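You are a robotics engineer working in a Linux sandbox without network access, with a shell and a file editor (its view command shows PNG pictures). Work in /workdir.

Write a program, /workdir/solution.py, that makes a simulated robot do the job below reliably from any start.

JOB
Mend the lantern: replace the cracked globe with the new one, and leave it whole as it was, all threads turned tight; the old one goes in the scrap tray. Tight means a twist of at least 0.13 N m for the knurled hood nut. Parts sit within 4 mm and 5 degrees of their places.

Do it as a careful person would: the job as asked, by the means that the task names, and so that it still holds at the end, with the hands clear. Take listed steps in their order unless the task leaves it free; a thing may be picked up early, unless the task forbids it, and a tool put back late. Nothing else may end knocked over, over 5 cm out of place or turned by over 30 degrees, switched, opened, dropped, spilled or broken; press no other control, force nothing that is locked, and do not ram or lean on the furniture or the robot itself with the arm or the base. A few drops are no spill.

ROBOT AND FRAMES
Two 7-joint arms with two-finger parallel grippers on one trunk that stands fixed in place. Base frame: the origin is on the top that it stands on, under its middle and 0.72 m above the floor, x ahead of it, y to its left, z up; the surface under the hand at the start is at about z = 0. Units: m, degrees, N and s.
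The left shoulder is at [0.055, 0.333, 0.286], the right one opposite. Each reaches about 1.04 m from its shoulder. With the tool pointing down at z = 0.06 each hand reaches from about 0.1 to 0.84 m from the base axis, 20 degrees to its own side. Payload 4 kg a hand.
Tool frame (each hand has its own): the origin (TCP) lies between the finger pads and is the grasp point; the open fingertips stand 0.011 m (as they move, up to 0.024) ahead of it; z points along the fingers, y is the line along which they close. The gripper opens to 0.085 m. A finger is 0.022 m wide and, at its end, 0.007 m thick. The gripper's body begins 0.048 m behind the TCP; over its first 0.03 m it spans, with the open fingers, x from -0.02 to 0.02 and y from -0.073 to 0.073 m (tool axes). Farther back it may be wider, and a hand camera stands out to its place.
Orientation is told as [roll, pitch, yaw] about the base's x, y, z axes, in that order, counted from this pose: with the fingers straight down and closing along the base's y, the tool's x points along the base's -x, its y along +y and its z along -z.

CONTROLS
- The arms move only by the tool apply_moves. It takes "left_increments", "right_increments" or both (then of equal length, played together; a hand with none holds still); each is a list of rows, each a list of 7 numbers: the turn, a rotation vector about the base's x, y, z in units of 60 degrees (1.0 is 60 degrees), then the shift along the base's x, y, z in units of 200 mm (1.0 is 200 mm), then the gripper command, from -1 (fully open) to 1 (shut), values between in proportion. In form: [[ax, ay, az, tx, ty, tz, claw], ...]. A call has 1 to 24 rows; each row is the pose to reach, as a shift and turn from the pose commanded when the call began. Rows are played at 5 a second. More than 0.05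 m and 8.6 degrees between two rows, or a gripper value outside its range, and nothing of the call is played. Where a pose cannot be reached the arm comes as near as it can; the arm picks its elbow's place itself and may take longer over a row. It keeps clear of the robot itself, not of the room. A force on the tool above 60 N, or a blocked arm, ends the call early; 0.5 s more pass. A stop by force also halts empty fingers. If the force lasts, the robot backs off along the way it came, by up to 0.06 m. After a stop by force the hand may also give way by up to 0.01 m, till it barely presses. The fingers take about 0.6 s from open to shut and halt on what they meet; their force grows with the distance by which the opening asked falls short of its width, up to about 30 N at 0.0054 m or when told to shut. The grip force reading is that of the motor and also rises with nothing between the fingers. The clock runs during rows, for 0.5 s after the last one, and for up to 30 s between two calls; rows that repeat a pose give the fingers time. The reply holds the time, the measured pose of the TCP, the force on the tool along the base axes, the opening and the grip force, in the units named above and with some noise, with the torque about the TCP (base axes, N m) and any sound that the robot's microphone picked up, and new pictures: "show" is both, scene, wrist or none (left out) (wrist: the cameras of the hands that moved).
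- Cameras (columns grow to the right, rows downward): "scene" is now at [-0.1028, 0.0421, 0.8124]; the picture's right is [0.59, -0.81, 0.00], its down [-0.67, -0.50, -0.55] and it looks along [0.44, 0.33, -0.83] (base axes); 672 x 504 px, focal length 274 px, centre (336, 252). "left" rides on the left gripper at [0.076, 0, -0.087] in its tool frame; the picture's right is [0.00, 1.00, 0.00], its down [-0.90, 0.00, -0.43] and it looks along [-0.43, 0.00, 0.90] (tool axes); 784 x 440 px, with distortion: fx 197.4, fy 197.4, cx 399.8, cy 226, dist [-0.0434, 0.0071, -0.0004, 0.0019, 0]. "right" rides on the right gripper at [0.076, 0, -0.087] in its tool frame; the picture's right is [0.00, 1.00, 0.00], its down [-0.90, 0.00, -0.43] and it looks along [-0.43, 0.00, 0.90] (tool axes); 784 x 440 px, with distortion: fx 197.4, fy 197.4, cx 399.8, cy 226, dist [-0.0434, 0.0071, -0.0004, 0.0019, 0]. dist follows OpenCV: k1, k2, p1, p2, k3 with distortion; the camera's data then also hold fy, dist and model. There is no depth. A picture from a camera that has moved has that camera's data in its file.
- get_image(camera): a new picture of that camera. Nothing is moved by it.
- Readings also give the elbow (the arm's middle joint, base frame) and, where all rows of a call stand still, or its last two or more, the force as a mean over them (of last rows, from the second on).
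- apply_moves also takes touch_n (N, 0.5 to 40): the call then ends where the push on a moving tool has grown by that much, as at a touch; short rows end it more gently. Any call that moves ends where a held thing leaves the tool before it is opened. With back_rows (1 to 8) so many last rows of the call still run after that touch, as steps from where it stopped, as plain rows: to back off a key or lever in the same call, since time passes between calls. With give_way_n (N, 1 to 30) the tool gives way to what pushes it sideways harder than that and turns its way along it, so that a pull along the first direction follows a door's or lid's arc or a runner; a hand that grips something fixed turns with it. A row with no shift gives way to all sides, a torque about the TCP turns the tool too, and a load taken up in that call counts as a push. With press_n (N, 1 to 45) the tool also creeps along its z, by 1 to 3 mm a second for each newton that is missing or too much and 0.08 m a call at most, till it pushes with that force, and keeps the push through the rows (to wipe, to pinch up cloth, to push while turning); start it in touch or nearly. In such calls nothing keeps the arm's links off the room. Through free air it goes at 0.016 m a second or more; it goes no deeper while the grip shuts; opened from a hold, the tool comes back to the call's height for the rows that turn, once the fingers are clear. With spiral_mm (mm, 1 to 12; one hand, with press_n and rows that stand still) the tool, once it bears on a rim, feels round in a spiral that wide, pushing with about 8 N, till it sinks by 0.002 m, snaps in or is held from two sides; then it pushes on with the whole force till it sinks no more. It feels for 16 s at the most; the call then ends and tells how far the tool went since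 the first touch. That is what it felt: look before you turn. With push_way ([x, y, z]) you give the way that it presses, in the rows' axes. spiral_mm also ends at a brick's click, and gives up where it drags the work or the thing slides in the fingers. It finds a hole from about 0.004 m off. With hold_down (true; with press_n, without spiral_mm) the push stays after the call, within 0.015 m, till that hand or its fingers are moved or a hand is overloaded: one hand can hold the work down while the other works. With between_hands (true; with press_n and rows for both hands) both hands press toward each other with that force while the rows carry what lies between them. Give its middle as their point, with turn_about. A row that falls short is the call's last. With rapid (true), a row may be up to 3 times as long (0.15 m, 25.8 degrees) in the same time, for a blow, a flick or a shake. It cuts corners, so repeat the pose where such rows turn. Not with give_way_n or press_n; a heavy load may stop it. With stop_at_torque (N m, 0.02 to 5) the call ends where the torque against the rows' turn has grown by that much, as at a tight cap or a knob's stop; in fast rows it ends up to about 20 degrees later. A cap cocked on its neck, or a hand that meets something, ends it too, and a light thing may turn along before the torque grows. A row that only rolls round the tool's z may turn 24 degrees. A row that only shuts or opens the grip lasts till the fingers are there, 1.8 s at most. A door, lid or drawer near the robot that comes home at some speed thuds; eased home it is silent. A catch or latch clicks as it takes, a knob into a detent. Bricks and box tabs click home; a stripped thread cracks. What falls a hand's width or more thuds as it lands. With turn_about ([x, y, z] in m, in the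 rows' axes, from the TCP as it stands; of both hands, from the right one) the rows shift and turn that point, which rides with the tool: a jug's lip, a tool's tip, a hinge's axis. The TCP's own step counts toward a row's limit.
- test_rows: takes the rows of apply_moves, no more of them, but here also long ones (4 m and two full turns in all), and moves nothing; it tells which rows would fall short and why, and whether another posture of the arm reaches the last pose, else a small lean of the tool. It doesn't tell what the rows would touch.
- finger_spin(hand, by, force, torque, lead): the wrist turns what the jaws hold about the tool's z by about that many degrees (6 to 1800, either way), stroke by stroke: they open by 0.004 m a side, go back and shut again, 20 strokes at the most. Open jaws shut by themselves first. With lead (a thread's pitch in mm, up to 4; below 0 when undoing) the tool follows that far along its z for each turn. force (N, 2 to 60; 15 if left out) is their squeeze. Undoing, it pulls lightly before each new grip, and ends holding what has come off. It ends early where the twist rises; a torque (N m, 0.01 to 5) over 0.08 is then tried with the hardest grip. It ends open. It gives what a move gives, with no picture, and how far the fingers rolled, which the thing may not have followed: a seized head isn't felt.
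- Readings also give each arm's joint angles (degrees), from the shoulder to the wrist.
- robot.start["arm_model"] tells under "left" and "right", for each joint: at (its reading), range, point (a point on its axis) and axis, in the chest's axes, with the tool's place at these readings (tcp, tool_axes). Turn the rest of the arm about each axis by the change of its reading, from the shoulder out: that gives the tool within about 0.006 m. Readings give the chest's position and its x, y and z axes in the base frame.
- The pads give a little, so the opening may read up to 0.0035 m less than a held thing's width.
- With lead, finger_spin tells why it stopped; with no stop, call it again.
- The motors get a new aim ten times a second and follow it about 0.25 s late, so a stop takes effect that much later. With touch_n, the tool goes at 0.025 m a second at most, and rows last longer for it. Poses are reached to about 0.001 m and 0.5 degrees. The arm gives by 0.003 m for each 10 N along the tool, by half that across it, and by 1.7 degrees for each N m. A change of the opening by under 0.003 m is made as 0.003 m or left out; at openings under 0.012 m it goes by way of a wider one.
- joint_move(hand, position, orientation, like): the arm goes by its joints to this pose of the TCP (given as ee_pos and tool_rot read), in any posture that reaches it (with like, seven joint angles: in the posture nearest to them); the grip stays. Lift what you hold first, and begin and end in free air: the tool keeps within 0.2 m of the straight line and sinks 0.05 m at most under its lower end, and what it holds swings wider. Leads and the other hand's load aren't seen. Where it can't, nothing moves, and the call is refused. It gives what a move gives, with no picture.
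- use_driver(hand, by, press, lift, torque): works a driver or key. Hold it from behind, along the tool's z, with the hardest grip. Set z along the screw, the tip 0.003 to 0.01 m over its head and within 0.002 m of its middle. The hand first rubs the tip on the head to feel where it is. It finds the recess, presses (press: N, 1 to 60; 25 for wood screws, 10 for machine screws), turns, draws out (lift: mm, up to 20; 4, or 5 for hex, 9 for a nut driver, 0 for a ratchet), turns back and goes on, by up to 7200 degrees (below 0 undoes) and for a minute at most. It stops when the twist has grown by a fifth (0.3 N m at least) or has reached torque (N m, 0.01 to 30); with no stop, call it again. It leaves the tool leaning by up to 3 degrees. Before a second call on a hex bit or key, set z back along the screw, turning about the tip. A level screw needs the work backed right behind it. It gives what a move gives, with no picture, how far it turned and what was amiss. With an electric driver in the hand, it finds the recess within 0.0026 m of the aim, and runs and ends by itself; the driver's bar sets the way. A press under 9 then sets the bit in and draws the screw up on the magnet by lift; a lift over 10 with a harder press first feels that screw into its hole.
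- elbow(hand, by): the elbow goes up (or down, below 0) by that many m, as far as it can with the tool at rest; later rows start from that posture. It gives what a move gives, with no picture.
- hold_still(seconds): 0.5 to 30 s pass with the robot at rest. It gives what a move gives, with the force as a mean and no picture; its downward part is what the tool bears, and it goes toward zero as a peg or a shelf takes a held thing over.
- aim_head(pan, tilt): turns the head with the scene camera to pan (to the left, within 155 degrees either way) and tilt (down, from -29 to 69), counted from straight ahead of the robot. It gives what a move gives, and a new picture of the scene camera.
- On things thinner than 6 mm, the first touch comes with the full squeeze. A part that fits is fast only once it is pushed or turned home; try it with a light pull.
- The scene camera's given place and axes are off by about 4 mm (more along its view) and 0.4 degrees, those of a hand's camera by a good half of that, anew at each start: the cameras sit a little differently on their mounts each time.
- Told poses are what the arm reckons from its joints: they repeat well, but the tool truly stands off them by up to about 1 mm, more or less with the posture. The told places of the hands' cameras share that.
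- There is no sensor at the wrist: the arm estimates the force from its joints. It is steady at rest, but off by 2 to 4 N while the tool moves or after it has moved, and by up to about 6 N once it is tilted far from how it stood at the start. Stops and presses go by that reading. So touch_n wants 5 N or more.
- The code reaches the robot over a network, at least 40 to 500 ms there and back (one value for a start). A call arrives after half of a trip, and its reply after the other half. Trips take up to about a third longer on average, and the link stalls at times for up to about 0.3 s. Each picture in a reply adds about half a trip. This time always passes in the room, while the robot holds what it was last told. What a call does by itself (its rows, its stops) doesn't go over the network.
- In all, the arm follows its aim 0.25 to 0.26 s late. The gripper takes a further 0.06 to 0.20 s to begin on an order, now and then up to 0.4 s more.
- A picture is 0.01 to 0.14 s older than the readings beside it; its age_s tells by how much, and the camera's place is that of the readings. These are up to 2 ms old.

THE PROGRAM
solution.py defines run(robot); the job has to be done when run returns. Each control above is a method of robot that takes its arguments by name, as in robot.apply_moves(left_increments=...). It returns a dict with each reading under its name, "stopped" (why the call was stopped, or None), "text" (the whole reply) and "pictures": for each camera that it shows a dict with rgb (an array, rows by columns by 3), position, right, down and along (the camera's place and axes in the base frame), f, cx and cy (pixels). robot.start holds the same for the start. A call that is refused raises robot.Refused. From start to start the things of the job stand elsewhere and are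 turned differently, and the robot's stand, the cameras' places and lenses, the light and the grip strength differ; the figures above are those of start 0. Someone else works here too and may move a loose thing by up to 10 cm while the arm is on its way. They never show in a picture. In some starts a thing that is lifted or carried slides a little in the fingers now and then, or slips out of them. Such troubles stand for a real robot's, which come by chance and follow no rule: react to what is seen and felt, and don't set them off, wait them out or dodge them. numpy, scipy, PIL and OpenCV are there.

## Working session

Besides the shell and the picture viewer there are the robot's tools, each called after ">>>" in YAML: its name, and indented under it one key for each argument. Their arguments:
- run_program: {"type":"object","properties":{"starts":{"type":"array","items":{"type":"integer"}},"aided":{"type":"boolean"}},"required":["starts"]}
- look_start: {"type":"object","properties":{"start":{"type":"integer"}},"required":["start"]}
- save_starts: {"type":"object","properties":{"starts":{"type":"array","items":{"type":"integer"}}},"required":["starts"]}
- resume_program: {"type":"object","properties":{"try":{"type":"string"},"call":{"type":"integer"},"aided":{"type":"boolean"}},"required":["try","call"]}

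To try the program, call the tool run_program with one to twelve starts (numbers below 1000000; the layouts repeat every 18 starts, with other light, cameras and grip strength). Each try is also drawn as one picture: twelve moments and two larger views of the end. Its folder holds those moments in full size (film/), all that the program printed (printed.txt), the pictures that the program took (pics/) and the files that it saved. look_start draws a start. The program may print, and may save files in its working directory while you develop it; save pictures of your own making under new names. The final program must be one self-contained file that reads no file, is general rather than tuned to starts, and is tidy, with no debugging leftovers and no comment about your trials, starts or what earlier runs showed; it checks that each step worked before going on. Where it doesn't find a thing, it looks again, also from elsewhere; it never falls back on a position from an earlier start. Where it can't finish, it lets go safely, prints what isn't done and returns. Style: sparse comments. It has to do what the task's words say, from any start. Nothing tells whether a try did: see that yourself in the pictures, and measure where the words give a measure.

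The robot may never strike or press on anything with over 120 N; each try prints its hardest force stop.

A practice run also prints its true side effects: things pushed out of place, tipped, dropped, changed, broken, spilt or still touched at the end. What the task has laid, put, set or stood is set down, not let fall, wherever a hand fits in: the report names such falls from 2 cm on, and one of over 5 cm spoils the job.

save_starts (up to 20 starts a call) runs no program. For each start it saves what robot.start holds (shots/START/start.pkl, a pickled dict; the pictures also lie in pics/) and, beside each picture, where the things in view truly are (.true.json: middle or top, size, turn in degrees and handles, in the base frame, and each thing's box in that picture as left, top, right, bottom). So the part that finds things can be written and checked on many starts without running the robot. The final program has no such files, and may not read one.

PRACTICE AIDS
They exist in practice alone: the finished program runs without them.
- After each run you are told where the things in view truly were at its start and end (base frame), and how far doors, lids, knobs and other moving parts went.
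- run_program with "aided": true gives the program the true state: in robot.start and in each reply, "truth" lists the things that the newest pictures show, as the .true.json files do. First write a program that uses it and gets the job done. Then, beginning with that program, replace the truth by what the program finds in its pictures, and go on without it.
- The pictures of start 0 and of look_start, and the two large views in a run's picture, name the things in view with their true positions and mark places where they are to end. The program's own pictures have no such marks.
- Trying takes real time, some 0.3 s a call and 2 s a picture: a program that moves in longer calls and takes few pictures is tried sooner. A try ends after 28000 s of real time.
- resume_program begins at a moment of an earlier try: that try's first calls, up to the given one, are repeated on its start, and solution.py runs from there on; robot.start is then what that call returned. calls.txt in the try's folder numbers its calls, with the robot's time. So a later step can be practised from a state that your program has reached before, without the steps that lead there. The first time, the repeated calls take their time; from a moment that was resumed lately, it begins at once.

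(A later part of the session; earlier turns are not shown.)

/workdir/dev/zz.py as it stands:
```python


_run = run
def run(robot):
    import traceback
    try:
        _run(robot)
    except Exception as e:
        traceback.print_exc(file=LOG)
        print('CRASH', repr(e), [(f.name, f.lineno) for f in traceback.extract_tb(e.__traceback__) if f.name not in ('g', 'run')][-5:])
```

```bash
cd /workdir; python dev/health.py 032; grep -E " finge |tighten|T knurled" runs/032_start237/log.txt | tail -9 | sed -E 's/ p=.* Tz/ Tz/' | cut -c1-200
```

```text
229 n0.6 n0.4 g1.4 g0.8 g0.5 | spins [150, 150, 11, 11] | 
230 n0.2 g0.6 g0.4 | spins [150, 150, 42, 2] | 42:F11, 60:F11, 66:F11, 72:F13, 185:lih globe g t3.1 s0.80, 265:lih new glo t3.3 s0.47
231 n0.3 n0.3 g1.4 g0.6 g0.3 | spins [150, 150, 18, 2] | 
232 n1.2 n0.7 n1.1 g1.7 g0.7 g0.5 | spins [150, 150, 42, 12] | 
233 n1.0 g1.9 g0.4 g0.6 | spins [150, 150, 11, 2] | 254:none heat b
234 n0.7 g0.9 g0.7 | spins [150, 150, 31, 2] | 232:lih new glo t0.3 s0.37, 339:nudge hood(1,0)
235 n0.9 n0.6 g1.1 g0.1 g0.5 | spins [150, 150, 17, 11] | 155:lih globe g t4.9 s0.81, 262:none heat b
236 n1.1 n1.0 n0.6 n0.3 g1.6 g1.3 g0.8 g0.4 | spins [150, 150, 106, 18] | 65:F11, 228:lih globe g t3.1 s0.82
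237 n0.3 g2.2 g0.8 g0.7 | spins [150, 150, 126, 2] | 193:lih new glo t1.1 s0.44
239 n0.4 g0.6 g0.1 | spins [150, 150, 12, 16] | 
241 n0.5 g1.4 g0.9 g0.7 | spins [150, 150, 56, 22] | 334:F12
243 n0.6 n0.5 g1.2 g0.5 g0.3 | spins [150, 150, 21, 22] | 
   #344 T knurled hood nut [0.255, 0.282, 0.223] yaw -144.0 tilt 0
#353 [686] finge l Tz=0.06 w=34.3 q=[24,-11,10,129,2,62,73] fingers rolled: 150.0 strokes: 2
#355 [698] finge l Tz=0.1 w=35.6 q=[22,-11,8,129,2,62,73] fingers rolled: 150.0 strokes: 2
#357 [711] finge l Tz=0.08 w=35.1 q=[22,-11,7,129,2,62,73] fingers rolled: 150.0 strokes: 2
#359 [723] finge l Tz=0.06 w=34.3 q=[21,-11,6,129,1,61,73] fingers rolled: 150.0 strokes: 2
   #361 T knurled hood nut [0.254, 0.283, 0.221] yaw -150.0 tilt 0
#361 [744] finge l Tz=0.06 w=35.1 q=[12,-10,-1,129,0,61,24] fingers rolled: 126.0 strokes: 3 stopped: the twist at the wrist rose to the torque asked for
#363 [759] finge l Tz=0.15 w=35.1 q=[-2,-10,-12,129,-3,61,-60] fingers rolled: 2.0 strokes: 2 stopped: the twist at the wrist rose to the torque asked for
#363 [759] tighten() -> True
```

```bash
cd /workdir && cat mk.sh && ./mk.sh && wc -l solution.py && awk 'length>120' solution.py | wc -l
```

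```text
#!/bin/bash
# mk.sh [extra files]: builds solution.py from src/ plus extras
cd /workdir; if [ $# -gt 0 ]; then cat src/*.py "$@" dev/zz.py > solution.py; else cat src/*.py > solution.py; fi; python -m py_compile solution.py && wc -l solution.py
1543 solution.py
1543 solution.py
0
```

```bash
cd /workdir && sed -n 1,520p solution.py
```

```text
"""Replace the cracked globe of a storm lantern and put the lantern together again."""
from contextlib import suppress
from dataclasses import dataclass, replace

import cv2
import numpy as np
from scipy import ndimage
from scipy.optimize import least_squares
from scipy.signal import fftconvolve
from scipy.spatial import cKDTree
from scipy.spatial.transform import Rotation

UP = np.array([0.0, 0.0, 1.0])
FINGERS_DOWN = np.diag([-1.0, 1.0, -1.0])
CAMERA_IN_TOOL = np.array([0.076, 0.0, -0.087])
FULL_OPEN = 0.085
ROD_TOP = 0.221
TRAY_FLOOR = 0.004
GLARE = 244


class Trouble(Exception):
    """A step that did not work."""


def unit(v):
    return v / np.linalg.norm(v, axis=-1, keepdims=True)


def dist(a, b):
    return float(np.linalg.norm(np.subtract(a[:2], b[:2])))


def dists(points, place):
    return np.linalg.norm(points[..., :2] - place[:2], axis=-1)


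def wrap(degrees):
    return (degrees + 180) % 360 - 180


def heading(degrees):
    a = np.radians(degrees)
    return np.stack([np.cos(a), np.sin(a), np.zeros_like(a)], -1)


def bearing(v):
    return float(np.degrees(np.arctan2(v[1], v[0])))


def at_height(p, z):
    return np.array([p[0], p[1], z])


def turned(rotvec):
    return Rotation.from_rotvec(rotvec, degrees=True).as_matrix()


def turn_between(a, b):
    return Rotation.from_matrix(b @ a.T).as_rotvec(degrees=True)


def attitude(yaw, lean=0.0):
    """Tool axes with the wrist leaning toward `yaw`; the camera is on the opposite side."""
    return Rotation.from_euler('yz', [lean, yaw], degrees=True).as_matrix() @ FINGERS_DOWN


def tilt_of(axis):
    return float(np.degrees(np.arccos(np.clip(axis[2], -1, 1))))


def row_counts(poses, step, turn):
    """How many rows of this length and turn it takes to get to each of the poses."""
    return np.cumsum([0] + [max(np.linalg.norm(q - p) / step, np.linalg.norm(turn_between(R, B)) / turn, 1e-6)
                            for (p, R), (q, B) in zip(poses, poses[1:])])


class View:
    """A picture and the camera that took it."""

    def __init__(self, picture, mount=np.zeros(6)):
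        self.picture = picture
        self.image = cv2.GaussianBlur(picture['rgb'].astype(np.float32), (0, 0), 0.6)
        told = np.array([picture['right'], picture['down'], picture['along']]).T
        self.told_axes = Rotation.from_matrix(told).as_matrix()
        self.hidden = np.zeros(self.image.shape[:2], np.uint8)
        self.remount(mount)

    def remount(self, mount):
        self.eye = self.picture['position'] + self.told_axes @ mount[:3]
        self.axes = self.told_axes @ turned(mount[3:])

    def project(self, points):
        pic = self.picture
        d = (np.asarray(points, float) - self.eye) @ self.axes
        depth = np.maximum(d[..., 2], 1e-4)
        x, y = np.clip(d[..., 0] / depth, -9, 9), np.clip(d[..., 1] / depth, -9, 9)
        k1, k2, p1, p2, k3 = pic.get('dist', np.zeros(5))
        r2 = x * x + y * y
        k = 1 + r2 * (k1 + r2 * (k2 + r2 * k3))
        u = x * k + 2 * p1 * x * y + p2 * (r2 + 2 * x * x)
        v = y * k + p1 * (r2 + 2 * y * y) + 2 * p2 * x * y
        return np.stack([pic['cx'] + pic['f'] * u, pic['cy'] + pic.get('fy', pic['f']) * v], -1)

    def sample(self, pixels, image=None, how=cv2.INTER_CUBIC):
        pixels = np.atleast_2d(pixels[..., 0]).astype(np.float32), np.atleast_2d(pixels[..., 1]).astype(np.float32)
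        return cv2.remap(self.image if image is None else image, *pixels, how)

    def shows(self, pixels):
        rows, columns = self.hidden.shape
        inside = np.all((pixels > 2) & (pixels < [columns - 3, rows - 3]), -1)
        return inside & (self.sample(pixels, self.hidden, cv2.INTER_NEAREST).reshape(inside.shape) == 0)

    def colours(self, points):
        return self.sample(self.project(points), how=cv2.INTER_LINEAR).reshape(*np.shape(points))


def plane(centre, half, step):
    """A level square of points; rows run along y and columns along x."""
    n = int(round(half / step))
    x, y = np.meshgrid(np.arange(-n, n + 1) * step, np.arange(-n, n + 1) * step)
    return np.asarray(centre) + np.stack([x, y, np.zeros_like(x)], -1)


def circle(foot, axis, radius, height, count=120):
    a = unit(np.cross([0.0, 1.0, 0.0], axis))
    spokes = heading(np.arange(count) * 360.0 / count)[:, :2] @ [a, np.cross(axis, a)]
    return foot + height * axis + radius * spokes


def is_bench(colours):
    red, green, blue = np.moveaxis(colours, -1, 0)
    return (blue > 1.16 * red) & (blue > 1.02 * green) & (green > red) & (blue > 40)


def is_yellow(colours):
    red, green, blue = np.moveaxis(colours, -1, 0)
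    return is_brass(colours) & ((blue < 0.5 * red) | (red > GLARE)) & (green > 0.66 * red) & (red > 110)


def is_brass(colours):
    red, green, blue = np.moveaxis(colours, -1, 0)
    glaring = (red > GLARE) & (blue < 0.82 * green)
    return glaring | (blue < 0.68 * red) & (green > 0.62 * red) & (green < 0.95 * red) & (red > 50)


def is_red(colours):
    red, green, blue = np.moveaxis(colours, -1, 0)
    return (red > 1.6 * green) & (red > 1.5 * blue) & (red > 40)


def is_steel(colours):
    return (colours.min(-1) > 0.76 * colours.max(-1)) & (colours[..., 0] > 60)


def is_glass(colours):
    red, _, blue = np.moveaxis(colours, -1, 0)
    return (blue > 0.57 * red) & (blue > 40)


@dataclass(frozen=True)
class Grip:
    """The TCP stands `offset`, in tool axes, from this height on a part's axis; the tool leans against that axis."""
    height: float
    lean: float = 0.0
    offset: tuple = (0.0, 0.0, 0.0)


@dataclass(frozen=True)
class Part:
    """A round part of the lantern. Heights count from its foot."""
    name: str
    seat: float          # height of its foot on the lantern
    height: float
    radius: float
    rings: tuple         # (radius, height, edge); edge 1: lighter inside, -1: darker inside, 0: any change
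    face: tuple          # (radius, height, colour test) of a circle on its surface
    grips: tuple
    spare_grips: tuple   # for cramped or far places on the bench
    width: float         # opening when held
    opening: float       # opening on the way in
    bore: float          # height of the opening that has to be lined up
    entry: float         # how far above its seat that opening comes into play
    play: float
    carry: float = 0.03  # height at which its foot is carried
    window: float = 1.0  # radius of the opening on top through which its lower rings are seen
    telltale: int = 0    # the ring that tells it from the part below it


def either_way(height, lean, offset=(0.0, 0.0, 0.0)):
    return Grip(height, lean, offset), Grip(height, -lean, offset)


RING_PINCHES = ((0, 0.0383, -0.0145), (0, -0.0383, -0.0145))
NUT = Part(
    'hood nut', seat=0.213, height=0.0165, radius=0.012,
    rings=((0.012, 0.0108, 1),), face=(0.006, 0.014, is_brass),
    grips=(Grip(0.026),), spare_grips=either_way(0.0065, 25, (0, 0, -0.0243)),
    width=0.023, opening=0.045, bore=0.0, entry=0.008, play=0.001)
HOOD = Part(
    'hood', seat=0.177, height=0.036, radius=0.064,
    rings=((0.064, 0.001, 0), (0.0037, 0.036, -1)), face=(0.05, 0.008, is_brass),
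    grips=(Grip(0.0445),), spare_grips=either_way(0.025, 28, (0, 0, -0.021)),
    width=0.0517, opening=0.072, bore=0.035, entry=0.01, play=0.001)
BAFFLE = Part(
    'heat baffle', seat=0.173, height=0.036, radius=0.045,
    rings=((0.045, 0.003, 1), (0.0125, 0.036, 1), (0.0057, 0.036, -1)), face=(0.037, 0.004, is_steel),
    grips=(Grip(0.0415),), spare_grips=either_way(0.019, 28, (0, 0, -0.0243)),
    width=0.0239, opening=0.048, bore=0.003, entry=0.047, play=0.001, telltale=1)
GUARD = Part(
    'globe guard', seat=0.09, height=0.083, radius=0.047,
    rings=((0.0467, 0.0825, 1), (0.0335, 0.083, -1), (0.0436, 0.0, -1)), face=(0.04, 0.083, is_steel),
    grips=tuple(Grip(0.081, 35, pinch) for pinch in RING_PINCHES),
    spare_grips=tuple(Grip(0.081, lean, pinch) for pinch in RING_PINCHES for lean in (0, -30)),
    width=0.0157, opening=0.025, bore=0.0, entry=0.082, play=0.002, window=0.031)
OLD_GLOBE = Part(
    'cracked globe', seat=0.09, height=0.078, radius=0.0405,
    rings=((0.0405, 0.078, 1), (0.0375, 0.078, -1), (0.0375, 0.0, -1)), face=(0.039, 0.078, is_glass),
    grips=either_way(0.065, 35), spare_grips=(Grip(0.065), Grip(0.065, 55)),
    width=0.08, opening=FULL_OPEN, bore=0.0, entry=0.012, play=0.002, carry=0.045)
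NEW_GLOBE = replace(OLD_GLOBE, name='new globe', face=(0.02, 0.03, is_glass))
PLATE = replace(OLD_GLOBE, name='globe plate', height=0.0, rings=((0.05, 0.0, 0),), face=(0.043, 0.0, is_glass))

# How far a fit may stray: in x, y and z, in its two tilts, and in the edges' bias in pixels.
STANDING = np.array([0.004, 0.004, 0.0006, 0.05, 0.05, 0.15])
LOOSE = np.array([0.004, 0.004, 0.004, 4.0, 4.0, 0.15])
PINNED = np.array([0.0001, 0.0001, 0.0001, 0.01, 0.01, 0.15])


@dataclass
class Sighting:
    foot: np.ndarray
    axis: np.ndarray
    support: float


def finger_reach(width):
    return 0.011 + np.sqrt(0.05715 ** 2 - (width / 2 - 0.0054) ** 2) - 0.0435


def mask_gripper(view, p, R, width):
    """Marks the pixels that the hand's own gripper hides."""
    def slab(x, y0, y1, z):
        return [[sx * x, y, z] for sx in (-1, 1) for y in (y0, y1)]

    tip, gap = finger_reach(width), width / 2
    solids = [slab(0.0115, gap - 0.0005, gap + 0.008, tip) + slab(0.0115, gap - 0.0005, gap + 0.01, tip - 0.038),
              slab(0.012, gap + 0.004, gap + 0.012, tip - 0.024) + slab(0.014, gap + 0.003, gap + 0.03, tip - 0.056),
              slab(0.02, gap + 0.001, gap + 0.013, tip - 0.04) + slab(0.02, 0.006, 0.02, -0.07),
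              slab(0.014, gap + 0.015, gap + 0.031, tip - 0.052) + slab(0.016, 0.045, 0.075, -0.085),
              slab(0.018, 0.0, 0.02, -0.052) + slab(0.035, 0.0, 0.045, -0.085)]
    view.hidden = np.zeros(view.image.shape[:2], np.uint8)
    for solid in solids:
        for side in (-1, 1):
            outline = view.project(p + np.multiply(solid, [1, side, 1]) @ R.T)
            cv2.fillConvexPoly(view.hidden, cv2.convexHull(outline.round().astype(np.int32)), 1)


def trace(view, points, reach, edge, unhidden=True):
    """Finds the edge near a closed curve: its pixels, normals, and which are found and visible."""
    pixels = view.project(points)
    along = np.roll(pixels, -1, 0) - np.roll(pixels, 1, 0)
    normal = unit(along[:, ::-1] * [1, -1] + 1e-9)
    normal *= np.sign(np.sum(normal * (pixels - pixels.mean(0))))
    steps = np.arange(-reach - 1, reach + 1.01, 0.25)
    profile = view.sample(pixels[:, None] + steps[:, None] * normal[:, None])
    change, steps = profile[:, :-4] - profile[:, 4:], steps[2:-2]
    strength = edge * change @ [1.0, 0.5, 0.1] if edge else np.linalg.norm(change, axis=-1)
    k = np.argmax(strength * (1 - 0.3 * (steps / (reach + 1)) ** 2), 1).clip(1, len(steps) - 2)
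    a, b, c = (strength[np.arange(len(k)), k + i] for i in (-1, 0, 1))
    offset = steps[k] + 0.25 * np.clip(0.5 * (a - c) / np.minimum(a - 2 * b + c, -1e-6), -1, 1)
    visible = view.shows(pixels) & unhidden
    return pixels + offset[:, None] * normal, normal, visible & (b > 4) & (np.abs(offset) < reach), visible


def off_edge(view, points, traced):
    """By how many pixels the points lie outside a traced edge, where it was found."""
    pixels, normal, found, _ = traced
    return np.sum((view.project(points) - pixels) * normal, 1)[found]


def adjust(misses, slack, x, scale):
    """Robust least squares on pixel misses, with `slack` as the spread expected of each unknown."""
    def cost(x):
        e = misses(x)
        return np.r_[np.sign(e) * scale * np.sqrt(np.log1p((e / scale) ** 2)), 0.5 * x / slack]
    return least_squares(cost, x, x_scale=slack, max_nfev=15).x


def fit_part(views, part, foot, axis=UP, slack=STANDING, reaches=(5, 3, 1.5, 1.5)):
    """Fits the part's rings to the pictures, starting from a rough pose."""
    pairs = [(view, ring) for view in views for ring in part.rings]
    pivot = part.rings[0][1]

    def pose(x):
        tilted = turned([x[3], x[4], 0]) @ axis
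        return foot + x[:3] + pivot * (axis - tilted), tilted

    def outline(x, ring):
        return circle(*pose(x), ring[0], ring[1], 120 if ring[0] > 0.02 else 60)

    def unhidden(x, view, ring):
        base, up = pose(x)
        points = outline(x, ring)
        rays = view.eye - points
        crossings = points + rays * ((part.height - ring[1]) / (rays @ up))[:, None]
        return (np.linalg.norm(crossings - base - part.height * up, axis=1) < part.window) | (ring[1] > 0)

    def misses(x):
        return np.concatenate([off_edge(view, outline(x, ring), mark) + x[5] * (ring[2] or 1)
                               for (view, ring), mark in zip(pairs, marks)])

    x = np.zeros(6)
    for reach in reaches:
        marks = [trace(view, outline(x, ring), reach, ring[2], unhidden(x, view, ring)) for view, ring in pairs]
        x = adjust(misses, slack, x, max(0.3, reach / 5))
    visible = sum(mark[3].sum() for mark in marks)
    support = np.sum(np.abs(misses(x)) < 0.6) / max(visible, 25 * len(views))
    radius, height, has_colour = part.face
    face = circle(*pose(x), radius, height, 40)
    matches = np.concatenate([has_colour(view.colours(face))[view.shows(view.project(face))] for view in views])
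    return Sighting(*pose(x), float(support) if matches.sum() > 0.6 * len(matches) else 0.0)


def ring_scores(view, points, radius, step):
    """How well a ring of this radius is outlined round each of the points of a plane."""
    colours = view.colours(points)
    gx, gy = (cv2.Sobel(colours, cv2.CV_32F, *order) / 8 for order in ((1, 0), (0, 1)))
    field = np.sum((gx + 1j * gy) ** 2, -1) / (np.sum(gx ** 2 + gy ** 2, -1) + 12)
    field *= view.shows(view.project(points))
    x, y, _ = np.moveaxis(plane(np.zeros(3), radius + 3 * step, step), -1, 0)
    weight = np.exp(-0.5 * ((np.hypot(x, y) - radius) / (0.8 * step)) ** 2)
    return fftconvolve(field, weight * np.exp(-2j * np.arctan2(y, x)) / weight.sum(), 'same').real


def peaks(score, size, least):
    found = np.argwhere((score == ndimage.maximum_filter(score, size)) & (score > least))
    return sorted(map(tuple, found), key=lambda peak: -score[peak])


def search_part(views, part, near, within, step=0.0015, slack=STANDING):
    """The upright places round `near` that look most like the part, best first."""
    radius, height, _ = part.rings[0]
    points = plane(near + height * UP, within + radius + 3 * step, step)
    score = sum((ring_scores(view, points, radius, step) for view in views), np.zeros(points.shape[:2]))
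    score[dists(points, near) > within] = -np.inf
    feet = [points[peak] - height * UP for peak in peaks(score, 9, 0.15)[:6]]
    sightings = [fit_part(views, part, foot, slack=slack, reaches=(3, 1.5, 1.5)) for foot in feet]
    return sorted(sightings, key=lambda sighting: -sighting.support)


def calibrate(views, foot):
    """The camera's mounting error and the hood's place, from several views of the hood's rim."""
    radius, height, edge = HOOD.rings[0]
    slack = np.array([0.003, 0.003, 0.008, 0.3, 0.3, 0.3, 0.006, 0.006, 0.2])

    def rim(x):
        for view in views:
            view.remount(x[:6])
        return circle(foot + [x[6], x[7], 0], UP, radius, height)

    def misses(x):
        points = rim(x)
        return np.concatenate([off_edge(view, points, mark) + x[8] for view, mark in zip(views, marks)])

    x = np.zeros(9)
    for reach in (12, 6, 3, 1.5, 1.5):
        points = rim(x)
        marks = [trace(view, points, reach, edge) for view in views]
        x = adjust(misses, slack, x, max(0.3, reach / 5))
    support = np.sum(np.abs(misses(x)) < 0.6) / (120 * len(views))
    return x[:6], Sighting(foot + [x[6], x[7], 0], UP, support)


def sight_rod(view, top):
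    """How far the rod's brass tip lies to the side of `top`: that direction and the distance, or None."""
    step, across = 0.0002, unit(np.cross(UP, view.eye - top))
    steps = np.arange(-70, 71) * step
    colours = view.colours(top + steps[:, None] * across - np.linspace(0.001, 0.006, 6)[:, None, None] * UP)
    brass = np.mean((colours[..., 0] - colours[..., 2]) / (colours[..., 0] + colours[..., 2] + 20), 0)
    peak = np.argmax(ndimage.uniform_filter1d(brass, 25))
    ends = []
    for way in (-1, 1):
        run = brass[peak::way][:35]
        inside = np.median(run[:10])
        level = (inside + run.min()) / 2
        k = np.argmax(run < level)
        if k == 0 or inside < 0.1 or inside - run.min() < 0.12:
            return None
        ends.append(steps[peak] + way * step * (k - (level - run[k]) / (run[k - 1] - run[k])))
    return (across[:2], np.mean(ends)) if 0.004 < ends[1] - ends[0] < 0.0085 else None


class Link:
    """The robot with its newest readings."""

    def __init__(self, robot):
        self.robot, self.readings = robot, dict(robot.start)

    def call(self, control, **arguments):
        try:
            reply = getattr(self.robot, control)(**arguments)
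        except self.robot.Refused as refusal:
            raise Trouble(f'{control} was refused: {refusal}') from None
        self.readings.update(reply)
        return reply


class Arm:
    """One arm: its kinematic model, its readings and its plain moves."""

    def __init__(self, link, side):
        self.link, self.side = link, side
        model, chest = link.readings['arm_model'][side], np.array(link.readings['chest position'])
        self.zero, self.limits = np.array(model['at']), np.array(model['range'])
        self.pivots, self.hinges = np.array(model['point']) + chest, np.array(model['axis'])
        self.zero_pose = np.array(model['tcp']) + chest, np.array(model['tool_axes']).T
        self.base, self.handedness = at_height(self.pivots[0], 0), 1 if side == 'left' else -1
        self.mount = np.zeros(6)
        self.claw = 1 - 2 * min(self.width, FULL_OPEN) / FULL_OPEN

    def reading(self, name):
        return np.array(self.link.readings[f'{self.side}_{name}'], float)

    @property
    def p(self):
        return self.reading('ee_pos')

    @property
    def R(self):
        return Rotation.from_euler('xyz', self.reading('tool_rot'), degrees=True).as_matrix() @ FINGERS_DOWN

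    @property
    def pose(self):
        return self.p, self.R

    @property
    def width(self):
        return float(self.reading('grip_width'))

    @property
    def joints(self):
        return self.reading('joint angles')

    def forward(self, joints):
        """The tool's pose, and a point and the direction of each joint's axis."""
        R, t, points, hinges = np.eye(3), np.zeros(3), [], []
        for turn, pivot, hinge in zip(turned(self.hinges * (joints - self.zero)[:, None]), self.pivots, self.hinges):
            points.append(R @ pivot + t)
            hinges.append(R @ hinge)
            t, R = t + R @ (pivot - turn @ pivot), R @ turn
        return R @ self.zero_pose[0] + t, R @ self.zero_pose[1], np.array(points), np.array(hinges)

    def solve(self, p, R):
        """The elbow-up joint angles for a pose, or None."""
        azimuth = bearing(p - 0.31 * R[:, 2] - self.base)
        roll = wrap(azimuth + 90 - bearing(-R[:, 1])) * self.handedness
        joints = np.array([azimuth * self.hinges[0, 2], 20, 0, 100, 0, 60, roll])
        free = [0, 1, 3, 4, 5, 6]
        for _ in range(30):
            q, B, points, hinges = self.forward(joints)
            miss = np.r_[(p - q) / 0.3, np.radians(turn_between(B, R))]
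            if np.abs(miss).max() < 1e-4:
                joints = wrap(joints)
                return joints if joints[3] > 0 and joints[5] > 0 else None
            J = np.c_[np.cross(hinges, q - points) / 0.3, hinges][free]
            step = np.degrees(np.linalg.solve(J @ J.T + 1e-4 * np.eye(6), J @ miss))
            joints[free] += step * min(1, 25 / np.abs(step).max())
        return None

    def joint_way(self, begin, end):
        """Joint angles on the joints' straight way between two poses, or None."""
        first, last = self.solve(*begin), self.solve(*end)
        return None if first is None or last is None else np.linspace(first, last, 25)

    def take_way(self, way, step=0.035):
        """Follows a list of joint angles with the tool, pausing only at its lower end."""
        along = row_counts([self.forward(joints)[:2] for joints in way], step, 7.3)
        marks = np.linspace(0, along[-1], int(along[-1]) + 2)[1:]
        postures = np.transpose([np.interp(marks, along, joint) for joint in way.T])
        poses = [self.forward(joints)[:2] for joints in postures]
        first = -(-len(poses) % 14) if poses[-1][0][2] > poses[0][0][2] else 0
        for k in range(first, len(poses), 14):
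            self.raise_elbow()
            stopped = self.follow(poses[max(k, 0):k + 14])
            if stopped:
                return stopped
        return self.raise_elbow()

    def swing(self, p, R):
        way = self.joint_way(self.pose, (p, R))
        if way is None:
            raise Trouble(f'the {self.side} arm cannot reach a pose')
        return self.take_way(way)

    def raise_elbow(self):
        """The elbow wanders while the tool moves; this brings it back up."""
        joints = self.solve(self.p, self.R)
        if joints is not None and np.linalg.norm(self.forward(joints)[2][3] - self.reading('elbow')) > 0.07:
            self.link.call('elbow', hand=self.side, by=0.3)

    def rows(self, rows, **options):
        """Plays (turn, shift) rows. Returns why the call stopped, or None."""
        increments = [[*map(float, turn / 60), *map(float, shift / 0.2), float(self.claw)] for turn, shift in rows]
        reply = self.link.call('apply_moves', **{f'{self.side}_increments': increments}, **options)
        if 'out of reach' in reply['text']:
            raise Trouble(f'the {self.side} arm fell short of a pose')
        return reply['stopped']

    def follow(self, poses, **options):
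        """Goes through these poses, counting each call from the measured pose."""
        for k in range(0, len(poses), 20):
            p, R = self.p, self.R
            stopped = self.rows([(turn_between(R, B), q - p) for q, B in poses[k:k + 20]], **options)
            if stopped:
                return stopped
        return None

    def line(self, p, R=None, step=0.03, **options):
        start, begin = self.p, self.R
```

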